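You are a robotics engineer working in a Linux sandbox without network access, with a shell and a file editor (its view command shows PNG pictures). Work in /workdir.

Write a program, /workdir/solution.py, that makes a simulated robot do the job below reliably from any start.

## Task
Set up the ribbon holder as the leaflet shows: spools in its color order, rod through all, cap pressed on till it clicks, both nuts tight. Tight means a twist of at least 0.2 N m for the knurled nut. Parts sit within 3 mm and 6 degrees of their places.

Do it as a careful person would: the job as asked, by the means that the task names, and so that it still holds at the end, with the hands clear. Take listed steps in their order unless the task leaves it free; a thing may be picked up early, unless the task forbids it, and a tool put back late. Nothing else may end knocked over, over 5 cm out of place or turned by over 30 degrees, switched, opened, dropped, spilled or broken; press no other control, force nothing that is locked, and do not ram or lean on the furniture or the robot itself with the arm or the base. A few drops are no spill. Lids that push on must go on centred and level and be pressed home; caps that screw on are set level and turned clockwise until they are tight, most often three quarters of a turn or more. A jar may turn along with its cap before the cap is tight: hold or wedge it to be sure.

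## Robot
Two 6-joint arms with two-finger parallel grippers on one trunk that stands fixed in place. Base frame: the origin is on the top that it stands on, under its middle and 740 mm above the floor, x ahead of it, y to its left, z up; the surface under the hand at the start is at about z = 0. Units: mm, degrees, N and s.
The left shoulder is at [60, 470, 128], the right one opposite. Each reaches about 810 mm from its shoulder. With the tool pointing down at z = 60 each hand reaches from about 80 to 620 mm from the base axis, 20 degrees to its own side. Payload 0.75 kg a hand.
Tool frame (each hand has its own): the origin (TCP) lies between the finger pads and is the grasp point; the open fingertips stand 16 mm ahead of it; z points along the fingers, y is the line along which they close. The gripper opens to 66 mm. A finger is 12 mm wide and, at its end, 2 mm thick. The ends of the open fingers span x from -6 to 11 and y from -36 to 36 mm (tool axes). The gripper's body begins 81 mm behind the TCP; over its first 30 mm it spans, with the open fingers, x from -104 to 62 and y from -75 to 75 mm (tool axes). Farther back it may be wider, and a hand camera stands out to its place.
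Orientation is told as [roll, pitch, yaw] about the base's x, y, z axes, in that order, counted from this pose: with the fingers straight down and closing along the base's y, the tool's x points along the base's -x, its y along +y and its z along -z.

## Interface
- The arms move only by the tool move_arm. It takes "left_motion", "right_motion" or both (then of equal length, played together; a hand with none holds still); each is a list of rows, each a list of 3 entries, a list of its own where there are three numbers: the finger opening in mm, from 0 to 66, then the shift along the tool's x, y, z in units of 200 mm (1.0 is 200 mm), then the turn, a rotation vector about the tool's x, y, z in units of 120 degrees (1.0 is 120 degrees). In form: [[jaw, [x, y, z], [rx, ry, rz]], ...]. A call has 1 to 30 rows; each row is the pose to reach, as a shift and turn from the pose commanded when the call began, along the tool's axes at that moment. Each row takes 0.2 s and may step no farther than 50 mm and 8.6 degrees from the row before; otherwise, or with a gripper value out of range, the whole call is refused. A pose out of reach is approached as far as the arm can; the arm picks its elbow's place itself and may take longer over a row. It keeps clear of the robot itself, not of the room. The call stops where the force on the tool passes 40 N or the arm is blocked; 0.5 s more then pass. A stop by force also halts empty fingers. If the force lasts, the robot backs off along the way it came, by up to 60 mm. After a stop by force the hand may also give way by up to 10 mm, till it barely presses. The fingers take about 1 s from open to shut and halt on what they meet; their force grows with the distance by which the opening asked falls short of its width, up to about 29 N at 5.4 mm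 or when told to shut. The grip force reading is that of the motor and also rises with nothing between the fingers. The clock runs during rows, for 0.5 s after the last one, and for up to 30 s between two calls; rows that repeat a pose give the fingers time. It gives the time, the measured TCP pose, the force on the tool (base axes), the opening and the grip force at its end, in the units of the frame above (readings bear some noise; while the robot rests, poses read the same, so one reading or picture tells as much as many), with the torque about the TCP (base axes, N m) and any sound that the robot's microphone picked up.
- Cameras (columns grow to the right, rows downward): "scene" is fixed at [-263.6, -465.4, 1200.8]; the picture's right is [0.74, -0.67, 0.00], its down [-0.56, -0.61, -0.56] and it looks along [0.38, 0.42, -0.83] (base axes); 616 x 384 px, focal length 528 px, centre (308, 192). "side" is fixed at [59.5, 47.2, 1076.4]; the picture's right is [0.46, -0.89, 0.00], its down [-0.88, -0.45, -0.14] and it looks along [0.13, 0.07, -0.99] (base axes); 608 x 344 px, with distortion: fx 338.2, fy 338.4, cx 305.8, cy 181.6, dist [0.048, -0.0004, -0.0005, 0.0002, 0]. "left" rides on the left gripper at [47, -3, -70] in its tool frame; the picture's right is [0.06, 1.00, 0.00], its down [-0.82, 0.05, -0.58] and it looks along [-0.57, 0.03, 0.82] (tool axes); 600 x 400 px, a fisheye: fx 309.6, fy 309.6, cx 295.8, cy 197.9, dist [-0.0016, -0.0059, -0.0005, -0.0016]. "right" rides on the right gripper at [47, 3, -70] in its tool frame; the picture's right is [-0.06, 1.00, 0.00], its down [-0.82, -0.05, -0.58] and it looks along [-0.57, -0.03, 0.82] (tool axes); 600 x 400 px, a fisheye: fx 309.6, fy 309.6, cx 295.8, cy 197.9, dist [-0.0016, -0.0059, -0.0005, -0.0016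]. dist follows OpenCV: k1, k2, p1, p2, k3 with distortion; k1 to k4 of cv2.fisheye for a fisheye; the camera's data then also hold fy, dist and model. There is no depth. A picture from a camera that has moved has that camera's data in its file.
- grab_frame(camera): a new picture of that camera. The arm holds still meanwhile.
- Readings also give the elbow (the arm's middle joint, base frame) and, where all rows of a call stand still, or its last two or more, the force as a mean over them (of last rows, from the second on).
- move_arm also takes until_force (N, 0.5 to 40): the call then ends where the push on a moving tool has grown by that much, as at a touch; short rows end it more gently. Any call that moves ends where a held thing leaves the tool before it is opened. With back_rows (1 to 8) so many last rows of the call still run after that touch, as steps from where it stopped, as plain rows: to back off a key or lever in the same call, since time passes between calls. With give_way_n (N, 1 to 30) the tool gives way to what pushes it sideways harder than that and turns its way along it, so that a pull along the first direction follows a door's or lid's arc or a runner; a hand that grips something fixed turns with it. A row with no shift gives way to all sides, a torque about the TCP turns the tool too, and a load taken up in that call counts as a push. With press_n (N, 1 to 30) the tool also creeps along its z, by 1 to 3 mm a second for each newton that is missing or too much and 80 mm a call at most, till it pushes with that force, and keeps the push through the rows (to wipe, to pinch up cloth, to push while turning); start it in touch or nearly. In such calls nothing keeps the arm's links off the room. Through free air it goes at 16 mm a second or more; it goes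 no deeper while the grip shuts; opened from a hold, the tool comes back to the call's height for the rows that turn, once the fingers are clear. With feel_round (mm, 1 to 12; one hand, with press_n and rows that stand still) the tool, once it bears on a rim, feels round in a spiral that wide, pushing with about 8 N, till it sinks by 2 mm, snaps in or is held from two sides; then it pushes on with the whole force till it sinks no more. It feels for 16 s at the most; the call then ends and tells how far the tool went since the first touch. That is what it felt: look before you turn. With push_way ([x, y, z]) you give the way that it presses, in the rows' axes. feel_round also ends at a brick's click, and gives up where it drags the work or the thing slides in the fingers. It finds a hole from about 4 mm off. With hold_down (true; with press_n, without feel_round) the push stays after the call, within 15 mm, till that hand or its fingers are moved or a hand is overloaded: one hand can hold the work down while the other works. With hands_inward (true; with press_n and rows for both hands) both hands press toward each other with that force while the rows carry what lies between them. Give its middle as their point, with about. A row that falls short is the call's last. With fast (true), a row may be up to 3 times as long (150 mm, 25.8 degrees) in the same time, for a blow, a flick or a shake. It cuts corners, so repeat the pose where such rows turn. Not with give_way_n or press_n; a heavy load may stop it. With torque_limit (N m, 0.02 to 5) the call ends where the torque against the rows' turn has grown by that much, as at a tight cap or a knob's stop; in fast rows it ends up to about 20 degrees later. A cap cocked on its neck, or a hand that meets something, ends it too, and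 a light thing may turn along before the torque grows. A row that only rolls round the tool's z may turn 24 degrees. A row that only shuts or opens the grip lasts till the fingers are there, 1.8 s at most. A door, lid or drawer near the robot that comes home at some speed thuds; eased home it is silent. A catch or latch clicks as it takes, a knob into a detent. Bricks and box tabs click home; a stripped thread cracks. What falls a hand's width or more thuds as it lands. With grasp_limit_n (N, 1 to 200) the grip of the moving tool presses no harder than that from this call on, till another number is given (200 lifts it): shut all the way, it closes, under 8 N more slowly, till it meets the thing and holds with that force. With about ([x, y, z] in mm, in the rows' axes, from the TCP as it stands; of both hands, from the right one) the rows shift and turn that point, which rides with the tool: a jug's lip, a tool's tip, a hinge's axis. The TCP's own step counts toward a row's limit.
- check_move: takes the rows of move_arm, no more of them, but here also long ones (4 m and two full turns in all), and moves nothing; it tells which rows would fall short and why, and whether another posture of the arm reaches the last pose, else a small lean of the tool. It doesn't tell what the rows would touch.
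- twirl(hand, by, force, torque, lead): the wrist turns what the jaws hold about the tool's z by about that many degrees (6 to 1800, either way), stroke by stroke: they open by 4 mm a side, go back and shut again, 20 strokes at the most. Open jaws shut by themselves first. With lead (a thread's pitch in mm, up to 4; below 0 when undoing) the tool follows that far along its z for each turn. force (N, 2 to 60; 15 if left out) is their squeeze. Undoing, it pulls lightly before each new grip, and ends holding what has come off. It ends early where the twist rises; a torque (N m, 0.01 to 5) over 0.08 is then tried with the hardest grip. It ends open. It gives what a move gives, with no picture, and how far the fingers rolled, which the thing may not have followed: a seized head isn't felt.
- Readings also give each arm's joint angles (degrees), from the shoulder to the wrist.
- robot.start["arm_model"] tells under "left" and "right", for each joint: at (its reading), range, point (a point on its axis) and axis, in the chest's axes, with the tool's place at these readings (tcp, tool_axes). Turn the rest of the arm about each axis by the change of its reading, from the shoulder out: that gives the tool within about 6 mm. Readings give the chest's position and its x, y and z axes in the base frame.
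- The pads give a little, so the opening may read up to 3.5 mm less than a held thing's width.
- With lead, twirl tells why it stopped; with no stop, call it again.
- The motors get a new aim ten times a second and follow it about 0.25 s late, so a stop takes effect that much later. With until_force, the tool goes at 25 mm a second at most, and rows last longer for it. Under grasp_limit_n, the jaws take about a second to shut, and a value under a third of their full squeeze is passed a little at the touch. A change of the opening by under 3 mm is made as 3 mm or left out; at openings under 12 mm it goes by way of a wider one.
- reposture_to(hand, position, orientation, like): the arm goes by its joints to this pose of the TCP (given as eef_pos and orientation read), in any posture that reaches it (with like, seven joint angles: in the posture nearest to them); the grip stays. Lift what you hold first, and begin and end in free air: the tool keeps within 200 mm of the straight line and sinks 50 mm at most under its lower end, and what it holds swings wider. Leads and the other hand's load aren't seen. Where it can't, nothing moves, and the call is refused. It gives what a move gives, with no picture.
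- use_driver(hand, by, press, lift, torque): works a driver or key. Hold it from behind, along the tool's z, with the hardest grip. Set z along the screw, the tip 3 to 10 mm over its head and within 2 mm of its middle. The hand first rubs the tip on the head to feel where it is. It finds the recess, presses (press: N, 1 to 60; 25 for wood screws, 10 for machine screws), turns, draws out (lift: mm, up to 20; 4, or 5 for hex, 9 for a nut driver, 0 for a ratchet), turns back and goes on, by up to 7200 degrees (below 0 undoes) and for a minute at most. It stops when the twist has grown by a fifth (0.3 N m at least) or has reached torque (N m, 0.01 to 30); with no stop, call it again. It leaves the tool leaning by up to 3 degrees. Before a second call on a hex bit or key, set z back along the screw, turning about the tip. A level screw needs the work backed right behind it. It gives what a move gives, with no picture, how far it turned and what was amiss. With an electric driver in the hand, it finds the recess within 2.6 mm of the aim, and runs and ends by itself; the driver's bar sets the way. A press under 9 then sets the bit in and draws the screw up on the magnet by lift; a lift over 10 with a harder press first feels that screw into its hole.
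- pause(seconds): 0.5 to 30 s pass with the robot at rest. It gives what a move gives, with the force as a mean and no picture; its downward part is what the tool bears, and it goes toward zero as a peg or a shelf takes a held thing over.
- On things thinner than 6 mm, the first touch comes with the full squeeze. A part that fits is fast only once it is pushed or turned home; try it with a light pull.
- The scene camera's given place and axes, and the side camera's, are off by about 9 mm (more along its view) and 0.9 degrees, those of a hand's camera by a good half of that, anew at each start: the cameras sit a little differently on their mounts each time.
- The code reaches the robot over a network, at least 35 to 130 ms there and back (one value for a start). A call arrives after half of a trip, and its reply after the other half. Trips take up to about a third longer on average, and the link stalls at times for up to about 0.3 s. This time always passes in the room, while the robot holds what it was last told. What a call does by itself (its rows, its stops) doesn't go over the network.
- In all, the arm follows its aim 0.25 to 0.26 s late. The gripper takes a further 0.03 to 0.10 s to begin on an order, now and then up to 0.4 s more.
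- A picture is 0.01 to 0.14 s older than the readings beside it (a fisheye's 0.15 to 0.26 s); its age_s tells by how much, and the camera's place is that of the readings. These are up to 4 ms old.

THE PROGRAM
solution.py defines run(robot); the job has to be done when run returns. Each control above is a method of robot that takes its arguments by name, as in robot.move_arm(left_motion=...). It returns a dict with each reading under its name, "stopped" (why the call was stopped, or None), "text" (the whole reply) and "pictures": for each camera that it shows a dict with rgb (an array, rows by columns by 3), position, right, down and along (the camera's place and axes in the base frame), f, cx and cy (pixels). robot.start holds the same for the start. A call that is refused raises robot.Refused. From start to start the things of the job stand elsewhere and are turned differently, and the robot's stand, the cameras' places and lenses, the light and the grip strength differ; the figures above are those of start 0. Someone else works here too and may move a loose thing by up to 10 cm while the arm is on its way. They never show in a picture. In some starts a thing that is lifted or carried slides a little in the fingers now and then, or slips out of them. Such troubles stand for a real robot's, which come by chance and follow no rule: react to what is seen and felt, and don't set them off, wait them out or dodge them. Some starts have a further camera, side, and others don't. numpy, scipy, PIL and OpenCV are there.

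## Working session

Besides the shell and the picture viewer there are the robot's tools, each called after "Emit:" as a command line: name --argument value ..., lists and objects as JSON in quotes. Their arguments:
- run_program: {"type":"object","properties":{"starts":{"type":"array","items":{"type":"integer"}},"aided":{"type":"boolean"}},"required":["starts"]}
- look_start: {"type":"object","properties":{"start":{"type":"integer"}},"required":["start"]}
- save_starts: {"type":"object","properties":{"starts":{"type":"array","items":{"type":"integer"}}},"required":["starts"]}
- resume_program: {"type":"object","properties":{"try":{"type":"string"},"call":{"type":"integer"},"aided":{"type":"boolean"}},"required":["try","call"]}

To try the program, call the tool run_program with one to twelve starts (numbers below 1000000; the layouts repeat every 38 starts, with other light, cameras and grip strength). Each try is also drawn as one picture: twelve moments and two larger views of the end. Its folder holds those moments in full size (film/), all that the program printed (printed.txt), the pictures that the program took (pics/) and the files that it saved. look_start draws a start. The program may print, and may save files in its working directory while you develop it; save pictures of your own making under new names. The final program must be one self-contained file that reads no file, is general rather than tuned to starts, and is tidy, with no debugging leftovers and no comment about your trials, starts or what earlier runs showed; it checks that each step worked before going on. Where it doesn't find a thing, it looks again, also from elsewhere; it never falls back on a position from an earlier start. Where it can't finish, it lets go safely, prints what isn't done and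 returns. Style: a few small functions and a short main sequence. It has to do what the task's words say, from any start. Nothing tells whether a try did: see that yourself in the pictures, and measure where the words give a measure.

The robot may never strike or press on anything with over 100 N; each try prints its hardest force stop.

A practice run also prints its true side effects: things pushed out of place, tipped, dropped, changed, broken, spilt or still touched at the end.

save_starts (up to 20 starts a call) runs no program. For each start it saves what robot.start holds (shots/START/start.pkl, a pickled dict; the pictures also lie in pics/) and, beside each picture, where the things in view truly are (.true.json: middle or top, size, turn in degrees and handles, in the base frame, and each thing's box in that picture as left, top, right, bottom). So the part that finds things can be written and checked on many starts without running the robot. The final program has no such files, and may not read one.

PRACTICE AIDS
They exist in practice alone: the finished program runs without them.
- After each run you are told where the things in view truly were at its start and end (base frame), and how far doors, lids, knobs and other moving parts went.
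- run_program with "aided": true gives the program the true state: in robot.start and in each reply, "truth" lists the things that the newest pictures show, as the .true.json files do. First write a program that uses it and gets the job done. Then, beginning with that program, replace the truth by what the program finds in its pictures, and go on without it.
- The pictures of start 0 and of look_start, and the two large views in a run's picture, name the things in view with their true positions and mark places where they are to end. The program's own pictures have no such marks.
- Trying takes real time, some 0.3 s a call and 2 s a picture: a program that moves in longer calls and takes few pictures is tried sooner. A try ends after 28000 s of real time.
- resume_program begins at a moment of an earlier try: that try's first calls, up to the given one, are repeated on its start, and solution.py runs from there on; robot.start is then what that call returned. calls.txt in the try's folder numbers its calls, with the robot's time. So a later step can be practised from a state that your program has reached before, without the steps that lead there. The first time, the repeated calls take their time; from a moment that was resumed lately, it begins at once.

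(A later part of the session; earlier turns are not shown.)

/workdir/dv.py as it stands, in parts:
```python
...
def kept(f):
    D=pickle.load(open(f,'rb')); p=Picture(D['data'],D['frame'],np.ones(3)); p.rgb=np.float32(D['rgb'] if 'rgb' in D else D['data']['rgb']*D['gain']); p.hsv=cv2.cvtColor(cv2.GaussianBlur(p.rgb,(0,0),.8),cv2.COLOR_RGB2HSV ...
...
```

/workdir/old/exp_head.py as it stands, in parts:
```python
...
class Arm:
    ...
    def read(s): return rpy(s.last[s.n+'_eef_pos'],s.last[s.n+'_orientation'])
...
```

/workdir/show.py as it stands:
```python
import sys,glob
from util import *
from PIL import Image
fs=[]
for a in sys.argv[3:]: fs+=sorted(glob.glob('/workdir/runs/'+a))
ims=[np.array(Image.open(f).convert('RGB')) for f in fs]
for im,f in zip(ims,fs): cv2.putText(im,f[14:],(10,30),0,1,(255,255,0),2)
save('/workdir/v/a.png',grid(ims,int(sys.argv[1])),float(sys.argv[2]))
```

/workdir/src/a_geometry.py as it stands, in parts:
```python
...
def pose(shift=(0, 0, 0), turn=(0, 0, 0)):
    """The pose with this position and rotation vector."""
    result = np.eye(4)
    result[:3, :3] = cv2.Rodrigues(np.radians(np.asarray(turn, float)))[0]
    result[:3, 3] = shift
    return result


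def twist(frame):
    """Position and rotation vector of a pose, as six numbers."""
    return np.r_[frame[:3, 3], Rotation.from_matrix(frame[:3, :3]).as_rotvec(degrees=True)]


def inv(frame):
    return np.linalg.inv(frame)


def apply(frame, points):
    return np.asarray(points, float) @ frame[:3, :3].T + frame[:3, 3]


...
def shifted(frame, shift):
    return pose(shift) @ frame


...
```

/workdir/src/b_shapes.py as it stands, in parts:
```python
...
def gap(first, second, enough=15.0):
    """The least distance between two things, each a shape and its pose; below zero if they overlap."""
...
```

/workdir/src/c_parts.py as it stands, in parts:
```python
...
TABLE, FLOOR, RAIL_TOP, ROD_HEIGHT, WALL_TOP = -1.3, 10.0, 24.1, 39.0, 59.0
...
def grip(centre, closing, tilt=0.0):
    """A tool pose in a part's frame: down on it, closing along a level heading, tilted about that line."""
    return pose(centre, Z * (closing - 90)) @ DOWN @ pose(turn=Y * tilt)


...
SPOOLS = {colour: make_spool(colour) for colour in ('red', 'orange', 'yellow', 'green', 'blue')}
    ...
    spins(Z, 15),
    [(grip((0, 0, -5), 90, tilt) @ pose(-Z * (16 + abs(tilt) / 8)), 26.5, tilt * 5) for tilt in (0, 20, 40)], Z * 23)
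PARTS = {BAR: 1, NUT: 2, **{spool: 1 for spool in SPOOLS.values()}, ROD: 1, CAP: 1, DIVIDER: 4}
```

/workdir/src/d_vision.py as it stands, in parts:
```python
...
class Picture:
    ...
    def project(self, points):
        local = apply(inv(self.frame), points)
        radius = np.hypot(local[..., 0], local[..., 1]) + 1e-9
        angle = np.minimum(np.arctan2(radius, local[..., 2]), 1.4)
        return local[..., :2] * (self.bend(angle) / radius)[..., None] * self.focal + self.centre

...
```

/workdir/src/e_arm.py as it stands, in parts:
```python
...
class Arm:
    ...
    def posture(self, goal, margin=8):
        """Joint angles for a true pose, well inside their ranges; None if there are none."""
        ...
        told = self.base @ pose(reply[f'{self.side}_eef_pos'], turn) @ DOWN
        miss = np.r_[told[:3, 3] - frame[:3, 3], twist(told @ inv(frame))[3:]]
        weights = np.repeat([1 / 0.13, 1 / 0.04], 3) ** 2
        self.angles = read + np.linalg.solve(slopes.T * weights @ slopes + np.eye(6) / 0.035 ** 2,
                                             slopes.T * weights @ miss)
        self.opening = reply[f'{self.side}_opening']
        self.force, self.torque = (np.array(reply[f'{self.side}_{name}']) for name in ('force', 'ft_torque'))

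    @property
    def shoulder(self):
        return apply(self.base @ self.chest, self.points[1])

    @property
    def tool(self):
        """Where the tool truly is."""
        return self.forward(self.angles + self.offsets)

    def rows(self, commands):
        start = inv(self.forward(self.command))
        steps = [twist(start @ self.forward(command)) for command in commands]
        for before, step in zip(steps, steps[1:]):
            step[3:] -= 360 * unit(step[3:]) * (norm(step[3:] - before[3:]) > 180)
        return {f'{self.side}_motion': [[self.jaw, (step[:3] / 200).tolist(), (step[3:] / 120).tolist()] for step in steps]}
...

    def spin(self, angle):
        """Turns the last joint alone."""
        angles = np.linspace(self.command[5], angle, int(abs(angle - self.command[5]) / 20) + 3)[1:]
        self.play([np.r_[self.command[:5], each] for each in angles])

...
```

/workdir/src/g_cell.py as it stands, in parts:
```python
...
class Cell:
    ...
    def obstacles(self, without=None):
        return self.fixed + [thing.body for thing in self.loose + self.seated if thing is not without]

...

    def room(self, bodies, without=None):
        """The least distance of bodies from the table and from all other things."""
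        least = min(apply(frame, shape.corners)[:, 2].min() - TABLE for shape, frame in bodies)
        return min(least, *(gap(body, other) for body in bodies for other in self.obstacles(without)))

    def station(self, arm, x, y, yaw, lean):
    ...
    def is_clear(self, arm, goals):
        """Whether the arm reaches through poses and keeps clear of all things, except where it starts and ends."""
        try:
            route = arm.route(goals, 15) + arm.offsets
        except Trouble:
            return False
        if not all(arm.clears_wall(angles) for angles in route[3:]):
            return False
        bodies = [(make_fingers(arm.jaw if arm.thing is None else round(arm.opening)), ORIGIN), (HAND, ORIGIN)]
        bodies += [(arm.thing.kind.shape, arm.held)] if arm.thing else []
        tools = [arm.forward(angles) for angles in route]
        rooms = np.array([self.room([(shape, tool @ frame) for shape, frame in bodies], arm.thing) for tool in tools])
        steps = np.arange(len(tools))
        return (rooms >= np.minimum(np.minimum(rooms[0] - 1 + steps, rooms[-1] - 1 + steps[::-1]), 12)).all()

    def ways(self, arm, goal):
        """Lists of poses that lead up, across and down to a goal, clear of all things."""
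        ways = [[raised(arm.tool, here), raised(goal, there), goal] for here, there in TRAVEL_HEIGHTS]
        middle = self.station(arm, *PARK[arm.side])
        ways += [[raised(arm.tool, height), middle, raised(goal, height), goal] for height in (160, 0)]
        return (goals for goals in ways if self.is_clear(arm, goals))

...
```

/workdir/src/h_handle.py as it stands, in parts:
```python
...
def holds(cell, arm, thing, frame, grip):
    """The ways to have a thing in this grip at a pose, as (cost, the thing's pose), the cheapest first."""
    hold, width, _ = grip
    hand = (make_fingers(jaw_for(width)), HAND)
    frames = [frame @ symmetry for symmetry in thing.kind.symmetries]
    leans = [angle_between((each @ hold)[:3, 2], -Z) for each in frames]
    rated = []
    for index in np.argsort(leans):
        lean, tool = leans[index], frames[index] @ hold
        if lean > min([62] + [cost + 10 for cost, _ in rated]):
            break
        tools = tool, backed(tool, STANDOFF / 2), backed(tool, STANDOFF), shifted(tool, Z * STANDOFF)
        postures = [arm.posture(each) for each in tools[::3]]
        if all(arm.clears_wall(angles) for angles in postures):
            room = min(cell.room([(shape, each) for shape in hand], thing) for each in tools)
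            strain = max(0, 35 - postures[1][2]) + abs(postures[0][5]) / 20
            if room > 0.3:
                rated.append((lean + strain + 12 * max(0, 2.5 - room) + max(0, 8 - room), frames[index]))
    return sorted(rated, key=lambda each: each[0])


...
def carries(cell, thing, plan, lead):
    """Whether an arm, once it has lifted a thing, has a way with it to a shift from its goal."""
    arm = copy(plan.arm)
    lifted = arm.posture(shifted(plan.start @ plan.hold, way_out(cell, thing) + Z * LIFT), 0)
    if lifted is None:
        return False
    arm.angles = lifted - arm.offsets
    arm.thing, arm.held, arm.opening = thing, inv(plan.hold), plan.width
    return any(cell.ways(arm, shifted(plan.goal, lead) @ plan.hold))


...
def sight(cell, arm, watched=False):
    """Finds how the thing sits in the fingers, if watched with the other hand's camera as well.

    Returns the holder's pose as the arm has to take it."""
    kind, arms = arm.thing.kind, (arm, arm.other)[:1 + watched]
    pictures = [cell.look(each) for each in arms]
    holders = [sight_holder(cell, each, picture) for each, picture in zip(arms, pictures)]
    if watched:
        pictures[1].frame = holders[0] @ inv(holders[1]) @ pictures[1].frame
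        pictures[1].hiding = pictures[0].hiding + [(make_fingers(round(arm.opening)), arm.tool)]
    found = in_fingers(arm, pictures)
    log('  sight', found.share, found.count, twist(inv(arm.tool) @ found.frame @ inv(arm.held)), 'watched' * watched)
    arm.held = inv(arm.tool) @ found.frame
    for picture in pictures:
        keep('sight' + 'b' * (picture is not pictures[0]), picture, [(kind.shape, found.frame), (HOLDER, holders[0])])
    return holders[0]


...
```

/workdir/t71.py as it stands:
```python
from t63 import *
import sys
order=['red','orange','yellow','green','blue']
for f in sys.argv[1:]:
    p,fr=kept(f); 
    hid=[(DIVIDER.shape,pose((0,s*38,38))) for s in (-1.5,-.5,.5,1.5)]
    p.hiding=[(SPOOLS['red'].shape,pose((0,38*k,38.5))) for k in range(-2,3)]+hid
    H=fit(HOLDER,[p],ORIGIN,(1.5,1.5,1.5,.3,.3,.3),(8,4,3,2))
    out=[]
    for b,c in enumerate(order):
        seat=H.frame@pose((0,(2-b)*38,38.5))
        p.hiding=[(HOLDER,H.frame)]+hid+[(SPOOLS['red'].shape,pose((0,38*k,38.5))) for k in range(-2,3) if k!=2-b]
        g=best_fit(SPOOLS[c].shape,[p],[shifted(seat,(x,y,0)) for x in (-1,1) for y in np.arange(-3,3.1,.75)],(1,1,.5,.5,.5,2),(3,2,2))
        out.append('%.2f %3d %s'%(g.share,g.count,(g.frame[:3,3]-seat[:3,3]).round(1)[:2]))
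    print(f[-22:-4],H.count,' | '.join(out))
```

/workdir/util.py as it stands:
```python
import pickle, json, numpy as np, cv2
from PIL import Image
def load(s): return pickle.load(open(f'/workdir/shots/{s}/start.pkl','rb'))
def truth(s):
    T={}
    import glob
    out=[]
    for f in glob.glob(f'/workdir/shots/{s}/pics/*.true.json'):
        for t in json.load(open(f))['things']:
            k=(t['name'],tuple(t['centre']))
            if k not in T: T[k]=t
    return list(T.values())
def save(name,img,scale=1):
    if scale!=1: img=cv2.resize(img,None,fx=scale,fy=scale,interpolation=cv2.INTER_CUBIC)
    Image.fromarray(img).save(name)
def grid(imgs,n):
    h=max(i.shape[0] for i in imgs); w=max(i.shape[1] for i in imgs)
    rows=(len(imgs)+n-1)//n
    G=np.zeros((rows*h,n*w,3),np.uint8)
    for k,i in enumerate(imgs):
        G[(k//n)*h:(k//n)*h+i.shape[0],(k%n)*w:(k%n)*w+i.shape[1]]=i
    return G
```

```bash
cd /workdir && ls runs/036_start20 | grep survey | sed 's/_survey.*//' | sort -u | tr '\n' ' '; python t71.py $(ls runs/036_start20/k05[3-9]*_survey*.pkl | head -14) 2>&1 | head -40; python show.py 2 0.5 '036_start20/k0441_sightb.jpg' '036_start20/k0476_check.jpg' '036_start20/k0499_sight.jpg' '036_start20/k0522_check.jpg'
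```

```text
k0113 k0585 k0645 k0705 k0765 k0825 k0885 t20/k0585_survey67 0 0.00   0 [-1. -3.] | 0.00   0 [-1. -3.] | 0.00   0 [-1. -3.] | 0.00   0 [-1. -3.] | 0.00   0 [-1. -3.]
t20/k0585_survey68 500 0.82  84 [-0.1  0.7] | 0.53  69 [0.8 3. ] | 0.60  62 [ 0.4 -0.3] | 0.65  93 [0.5 0.5] | 0.60 104 [1.5 2.2]
t20/k0585_survey69 370 0.82  79 [-0.2  0.8] | 0.68  65 [-0.1  2.6] | 0.63  89 [0.6 0.6] | 0.49  83 [ 0.2 -2.4] | 0.00   0 [-1. -3.]
t20/k0585_survey70 210 0.64 157 [0.2 2.8] | 0.54  72 [0.5 1.7] | 0.29  28 [0.5 1.7] | 0.55  51 [-1.1  4.6] | 0.49 105 [1.5 0.9]
t20/k0585_survey71 0 0.00   0 [-1. -3.] | 0.00   0 [-1. -3.] | 0.00   0 [-1. -3.] | 0.00   0 [-1. -3.] | 0.00   0 [-1. -3.]
t20/k0585_survey72 0 0.00   0 [-1. -3.] | 0.00   0 [-1. -3.] | 0.00   0 [-1. -3.] | 0.00   0 [-1. -3.] | 0.00   0 [-1. -3.]
t20/k0585_survey73 154 0.69 102 [0.4 1.6] | 0.47  76 [1.  2.1] | 0.60  91 [ 1.1 -0.5] | 0.55  28 [-0.9  0.1] | 0.00   0 [-1. -3.]
t20/k0585_survey74 278 0.00   0 [-1. -3.] | 0.84  16 [1.3 3.4] | 0.62  21 [0.8 2.6] | 0.72  34 [1.  2.6] | 0.78  35 [2.3 2.1]
t20/k0585_survey75 88 0.00   0 [-1. -3.] | 0.00   0 [-1. -3.] | 0.00   0 [-1. -3.] | 0.00   0 [-1. -3.] | 0.00   0 [-1. -3.]
t20/k0585_survey76 352 0.91 100 [0.6 1.7] | 0.73  82 [ 0.5 -0.9] | 0.73  82 [ 2.  -0.4] | 0.71  62 [ 1.4 -2.3] | 0.71  35 [ 2.  -1.5]
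t20/k0585_survey77 175 0.87  33 [ 1.  -1.4] | 0.63  80 [1.2 4.1] | 0.65 109 [1.1 1.6] | 0.64 106 [ 1.2 -2.6] | 0.61  92 [ 1.7 -2. ]
t20/k0585_survey78 19 0.00   0 [-1. -3.] | 0.00   0 [-1. -3.] | 0.00   0 [-1. -3.] | 0.00   0 [-1. -3.] | 0.00   0 [-1. -3.]
t20/k0585_survey79 38 0.00   0 [-1. -3.] | 0.00   0 [-1. -3.] | 0.00   0 [-1. -3.] | 0.00   0 [-1. -3.] | 0.00   0 [-1. -3.]
t20/k0585_survey80 136 0.00   0 [-1. -3.] | 0.00   0 [-1. -3.] | 0.00   0 [-1. -3.] | 0.80   8 [ 1.4 -3.1] | 0.62   8 [ 1.4 -2.5]
```

View /workdir/v/a.png

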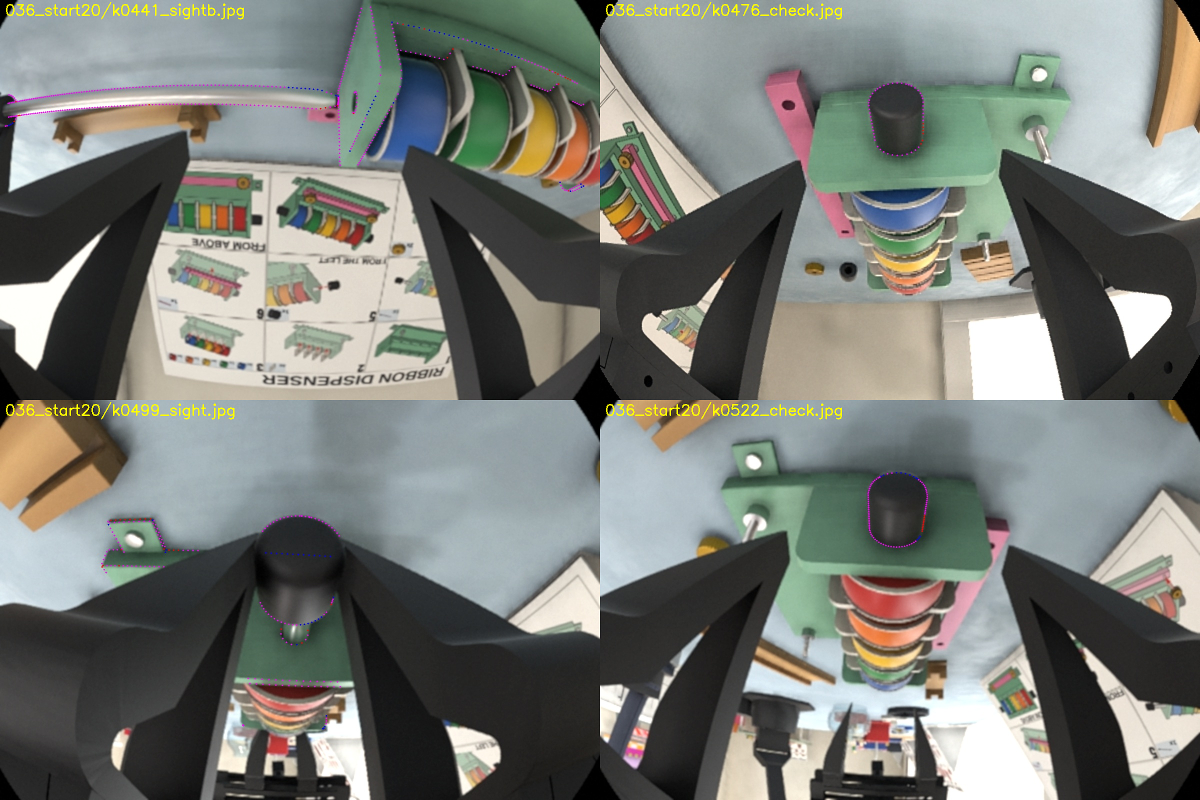

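```bash
cd /workdir && cat > t72.py <<'E'
from dv import *
ims=[]
def crop(f,c3,s=4,w=150,h=110):
    p,fr=kept('runs/'+f+'.pkl')
    c=p.project(np.array(c3,float)) if c3 is not None else p.project(fr[0][:3,3])
    im=cv2.resize(np.clip(p.rgb*170,0,255).astype(np.uint8),None,fx=s,fy=s,interpolation=cv2.INTER_CUBIC)
    x0=int(max(0,c[0]-w))*s; y0=int(max(0,c[1]-h))*s
    return im[y0:y0+2*h*s,x0:x0+2*w*s]
ims=[crop('036_start20/k0585_survey70',(0,0,50),2),crop('036_start20/k0289_check',(0,50,60),2),crop('036_start20/k0339_check',(0,30,60),2),crop('036_start20/k0238_seen',None,2)]
save('v/a.png',grid(ims,2))
E
python t72.py
```

```text
(no output)
```

View /workdir/v/a.png

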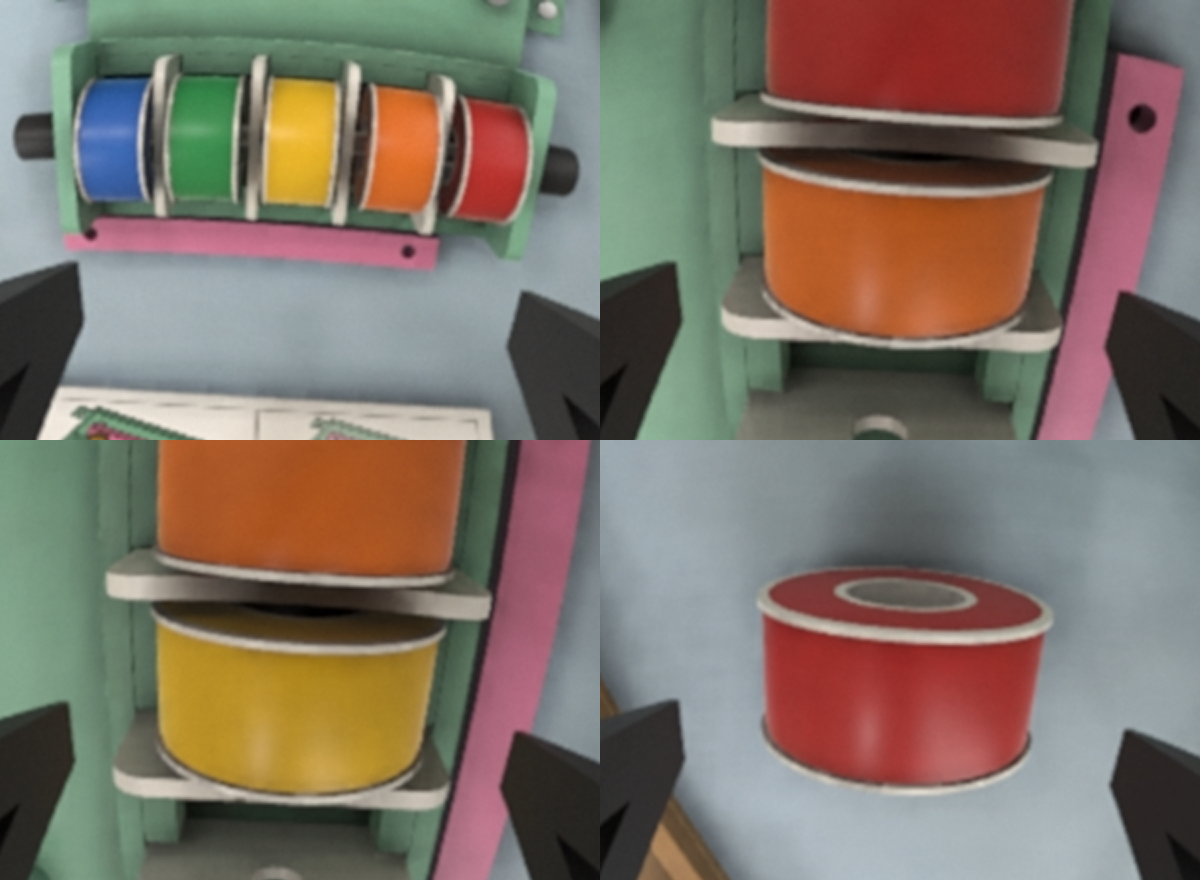

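```bash
cd /workdir && cp -r src old/src_036 && python - <<'E'
import re
def sub(f,a,b,n=1):
    s=open('src/'+f).read(); assert s.count(a)>=1,(f,a); open('src/'+f,'w').write(s.replace(a,b) if n==0 else s.replace(a,b,n))
# signed wrist
sub('e_arm.py','''    @property
    def tool(self):''','''    @property
    def sense(self):
        """1 if the last joint counts clockwise as seen from behind the tool, else -1."""
        return np.sign(self.axes[5] @ self.home[:3, 2])

    @property
    def tool(self):''')
sub('e_arm.py','''    def spin(self, angle):
        """Turns the last joint alone."""
        angles = np.linspace(self.command[5], angle, int(abs(angle - self.command[5]) / 20) + 3)[1:]
''','''    def spin(self, roll):
        """Turns the last joint alone, to an angle that counts clockwise."""
        angle = self.sense * roll
        angles = np.linspace(self.command[5], angle, int(abs(angle - self.command[5]) / 20) + 3)[1:]
''')
sub('c_parts.py','''grip((0, 0, -5), 90, tilt) @ pose(-Z * (16 + abs(tilt) / 8)), 26.5''','''grip((0, 0, -5), 90, tilt) @ pose((-2.5, 0, -16 - tilt / 8)), 26.5''')
# room: table apart from things
sub('g_cell.py','''    def room(self, bodies, without=None):
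        """The least distance of bodies from the table and from all other things."""
        least = min(apply(frame, shape.corners)[:, 2].min() - TABLE for shape, frame in bodies)
        return min(least, *(gap(body, other) for body in bodies for other in self.obstacles(without)))
''','''    def room(self, bodies, without=None):
        """The least distances of bodies from the table and from all other things."""
        return (min(apply(frame, shape.corners)[:, 2].min() - TABLE for shape, frame in bodies),
                min(gap(body, other) for body in bodies for other in self.obstacles(without)))
''')
sub('g_cell.py','''rooms = np.array([self.room([(shape, tool @ frame) for shape, frame in bodies], arm.thing) for tool in tools])''',
 '''rooms = np.min([self.room([(shape, tool @ frame) for shape, frame in bodies], arm.thing) for tool in tools], 1)''')
sub('h_handle.py','''            room = min(cell.room([(shape, each) for shape in hand], thing) for each in tools)
''','''            height, room = np.min([cell.room([(shape, each) for shape in hand], thing) for each in tools], 0)
''')
sub('h_handle.py','''            if room > 0.3:
                rated.append((lean + strain + 12 * max(0, 2.5 - room) + max(0, 8 - room), frames[index]))''',
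'''            if min(height, room) > 0.3:
                rated.append((lean + strain + 12 * max(0, 2.5 - min(height, room)) + max(0, 10 - room), frames[index]))''')
sub('h_handle.py','''    if lifted is None:
        return False
    arm.angles = lifted - arm.offsets
    arm.thing, arm.held, arm.opening = thing, inv(plan.hold), plan.width
    return any(cell.ways(arm, shifted(plan.goal, lead) @ plan.hold))''','''    goal = shifted(plan.goal, lead) @ plan.hold
    if lifted is None or arm.posture(goal) is None:
        return False
    arm.angles = lifted - arm.offsets
    arm.thing, arm.held, arm.opening = thing, inv(plan.hold), plan.width
    return any(cell.ways(arm, goal))''')
sub('h_handle.py','''    arm.held = inv(arm.tool) @ found.frame
''','''    before, arm.held = arm.held, inv(arm.tool) @ found.frame
    if kind in SPOOLS.values():
        arm.held = arm.held @ pose(turn=-Y * twist(inv(before) @ arm.held)[4])
''')
E
grep -n "cell.room\|self.room" src/*.py; awk '/step.: 11\}/{f=1} f' runs/036_start14/notes.txt | grep -v holder | sed 's/  */ /g' | cut -c1-150 | head -40
```

```text
src/g_cell.py:75:        rooms = np.min([self.room([(shape, tool @ frame) for shape, frame in bodies], arm.thing) for tool in tools], 1)
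src/h_handle.py:31:            height, room = np.min([cell.room([(shape, each) for shape in hand], thing) for each in tools], 0)
 639 CHECKPOINT {'order': ['red', 'orange', 'yellow', 'green', 'blue'], 'step': 11} real 1180 clock 1044.9
 642 approach guide bar left cost 9 [ 84.8 -56. 17.7 136.1 117.8 0.1]
 646 seen 0.96 [-0.3 0.2 0.2] [ 0. 0. -0.1]
 647 run up 1 [-0.5 0.4 -0.3]
 649 closed 16.7 [-0.3 0.5 -1.1 -0.3 -0.2 0.1] [-5.1 5.7 -0.4] 32.0
 654 sight 1.0 119 [-0.2 0.3 0.1 -0. 0. 0.3] 
 655 run up 1 [0.9 0.1 0.2]
 656 going 14 [ 1.1 -0.4 15.5 -0.3 -0.3 0.4] [ 1.3 -1.8 5.7]
 657 going 6 [ 1. -0.2 13.1 -0.4 -0.4 0.4] [-1. 0.8 14.9]
 665 slides 0.82 262 0.83 264
 665 sight 0.82 262 [ 2.1 -0. -1.4 -0.5 -5. -0.3] watched
 668 run up 3 [6.6 2.2 7.2]
 669 going 14 [ 6.4 0.5 26.8 -1.5 -0.8 0.8] [-0.3 15.7 16.3]
 674 slides 0.81 281 0.82 284
 674 sight 0.81 281 [-0.6 -0.1 0.3 -0.6 0. -0. ] watched
 677 run up 3 [4.1 1.4 5. ]
 678 going 14 [ 5.8 -0.7 24.9 -1.4 -0.8 0.2] [-0.9 17.8 16.9]
 683 slides 0.83 288 0.84 290
 683 sight 0.83 288 [ 0.4 -0.1 -0.1 -0.7 -0.1 -0. ] watched
 686 run up 3 [5.6 3.2 5.8]
 687 going 14 [ 5.9 0.2 24.5 -1.4 -0.8 0.4] [-0.2 18.4 16.3]
 692 slides 0.75 258 0.76 262
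 692 sight 0.75 258 [-0.2 -0.1 -0.1 -1.1 0. -0.1] watched
 695 run up 3 [3.8 0.6 5.1]
 696 going 14 [ 5.2 -2.1 24.9 -1.8 -0.9 -0.3] [-0.5 14.5 15.5]
 701 slides 0.72 247 0.73 251
 701 sight 0.72 247 [ 0. -0.1 0.2 -0.9 -0.1 -0. ] watched
 704 run up 3 [3.5 0.6 4.3]
 705 going 14 [ 4.3 -1.6 24.6 -1.7 -0.8 0.1] [-1.1 16.3 16.6]
 710 slides 0.76 262 0.77 265
 710 sight 0.76 262 [-0. -0. 0.4 -0.2 -0.3 0. ] watched
 713 run up 3 [2.7 0.4 5.5]
 714 going 14 [ 3.7 -2.1 25.7 -1.6 -0.6 -0.6] [-0.9 16.6 16.9]
 719 slides 0.71 244 0.72 251
 719 sight 0.71 244 [ 0. -0.1 -0.1 -0.6 0. -0.1] watched
 722 run up 3 [4.9 2.4 5.6]
 723 going 14 [ 4.7 -0.9 24.6 -1.5 -0.7 -0.2] [-1.7 20.3 17.7]
 728 slides 0.77 267 0.78 270
 728 sight 0.77 267 [ 0.1 0.1 0.2 0.6 -0.1 0.1] watched
 731 run up 3 [ 1.7 -0.4 4. ]
```

```bash
cd /workdir && cat > barst.py <<'E'
import re,sys,glob
for d in sorted(sum([glob.glob(f'runs/{r}_start*') for r in sys.argv[1:]],[])):
    on=False
    for line in open(d+'/notes.txt'):
        if ' approach ' in line:
            on='approach guide' in line
            if on: print('\n'+d[5:],line.strip()[23:70],end=' '); k=0
        elif on and ('sight' in line or 'going' in line or 'run up' in line and k>0):
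            k+='sight' in line
            if k<2 and ('going' not in line or 'going 6' in line): print(line.strip()[5:72],end=' |')
        elif on and ('check' in line or 'TROUBLE' in line): print('-> sights',k,end=''); on=False
E
python barst.py 035 036 | sed 's/  */ /g' | cut -c1-230
```

```text
035_start1 left cost 9 [ 83.9 -41.2 17.9 132.7 121.6 0. sight 1.0 131 [-0.1 0.2 0.4 -0.2 -0.1 -0.2] | run up 2 [-0.5 0.3 -0.1] | going 6 [ 0.5 -0.1 6.4 0.1 -0. 0. ] [ 0.9 -1.7 2.8] |-> sights 2
035_start10 left cost 13 [ 76.4 -66.4 18.3 121.2 133.1 0 sight 1.0 140 [ 0. 0.1 -0.1 0. -0. -0. ] | run up 1 [ 0.8 0.1 -0.2] | going 6 [ 0.2 -0.4 7. -0.3 0.1 -0.2] [ 0.6 -1. 3.9] |-> sights 2
035_start19 left cost 14 [ 84.2 128.6 18.3 11.7 -179. -> sights 0
035_start19 left cost 8 [ 67.7 127.9 18. 12.3 -179.4 -> sights 0
035_start19 left cost 9 [ 80.3 135.4 17.3 -14.6 179.4 -0. -> sights 0
035_start27 left cost 13 [ 84.3 48.9 17. 138.7 114.5 0 sight 1.0 123 [ 0.4 0. 0.7 -0.1 -2.8 -0. ] | run up 1 [ 0.1 0.2 -0.4] | going 6 [-0.4 0.7 4.9 -0.1 0.1 -0.1] [0.2 0.5 2.1] |-> sights 2
035_start5 left cost 7 [ 76.8 9.8 19.2 -116.6 -137.1 sight 1.0 113 [-0.4 0.5 0.2 -0.1 -0.2 0.1] | run up 1 [ 0.1 -0.8 0.7] | going 6 [-0.1 -0.7 5.6 -0.2 -0.1 0.2] [ 1.7 -0.4 2.7] |-> sights 2
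035_start7 left cost 9 [ 99.4 18.7 18.2 124.3 130.1 0. sight 1.0 123 [-0.8 0.2 0.8 0.2 -0.4 0.1] | run up 1 [-0.5 -0.4 0.5] | going 6 [-0.2 -0.2 6.4 -0.1 0. -0. ] [ 0.8 -1.8 2.3] |-> sights 2
035_start8 left cost 20 [ 80.4 55.8 16.4 131.1 123.3 0 sight 1.0 123 [-0. 0.2 -0.4 0. -0. 0.2] | run up 1 [-0.3 0.1 0.5] | going 6 [-0.5 0.3 5.5 0.2 0.1 0. ] [ 0.3 -0.5 3.3] |-> sights 2
035_start9 left cost 5 [-138.6 -67.8 20.6 83. 159.5 sight 1.0 121 [-0.9 0.3 0.3 -0. 0.2 -0.1] | run up 1 [-0.6 0.2 -0.5] | going 6 [-0.2 -0.3 5.6 0.1 0.2 0.1] [ 0.8 -1.4 2.2] |-> sights 2
036_start11 left cost 14 [ 78. 115.1 17. 133.4 120.5 0 sight 1.0 121 [ 0. 0.2 0.1 -0. -0.1 -0.5] | run up 1 [ 0.1 0.2 -0.4] | going 6 [-0.1 0.1 6.7 0. -0. 0.2] [ 0.2 -0.4 4.1] |-> sights 2
036_start14 left cost 9 [ 84.8 -56. 17.7 136.1 117.8 0. sight 1.0 119 [-0.2 0.3 0.1 -0. 0. 0.3] | run up 1 [0.9 0.1 0.2] | going 6 [ 1. -0.2 13.1 -0.4 -0.4 0.4] [-1. 0.8 14.9] |-> sights 12
036_start16 right cost 55 [ 69.5 -106.2 20.5 -127. 111 sight 0.92 217 [-0.1 -0.2 -0.3 0.3 0. 0. ] | run up 1 [-0.4 -0.1 -2. ] | going 6 [-0.5 -1.1 3.7 -0.2 -0. -0.1] [1.2 1.7 2.4] |-> sights 2
036_start17 left cost 14 [ 97.5 40.4 16.8 131.9 122.4 0 sight 1.0 117 [ 0.5 -0.1 0.6 -0. -1.8 0. ] | run up 1 [ 0. -0.5 -0.4] | going 6 [ 0.3 -0.9 6.4 -0.2 -0.1 -0.1] [ 1. -0.8 2.2] |-> sights 2
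036_start18 left cost 8 [ 88.4 -37.1 17.5 -109.7 -142.6 sight 0.99 115 [-0.1 0.3 -0.2 -0.2 -0.1 0. ] | run up 1 [-0.6 -0.4 0.2] | going 6 [-0.2 0.3 6.1 -0. -0. 0.1] [ 0.2 -0.1 1.5] |-> sights 2
036_start19 left cost 15 [ 85.1 128.5 17.5 11.6 -179. sight 1.0 96 [ 0.1 0.1 0.1 -0. 0.1 0.1] | run up 1 [-0.2 0.4 0.2] | going 6 [-0.1 0.1 6.2 0.1 -0.2 -0. ] [ 0.6 -0.6 2.9] |-> sights 2
036_start21 right cost 32 [ -74.4 -255.8 16.7 -150.2 99 sight 0.98 54 [ 0.4 -0.4 -0.8 0.2 -0.2 0.2] | run up 1 [-0.4 -0.5 -2. ] | going 6 [-1.6 -0.9 1.2 -0.7 0.3 0.1] [ -7.2 -14.9 -1.8] |-> sights 2
036_start22 left cost 32 [105.5 73.2 15.4 126. 128.5 0 sight 1.0 123 [ 0.3 0. -0.1 0.2 -0.1 0.1] | run up 1 [ 0.1 -0.3 0.3] | going 6 [-0.3 -0. 5.9 0.1 -0. 0.1] [ 0.6 -2.1 3.2] |-> sights 2
```

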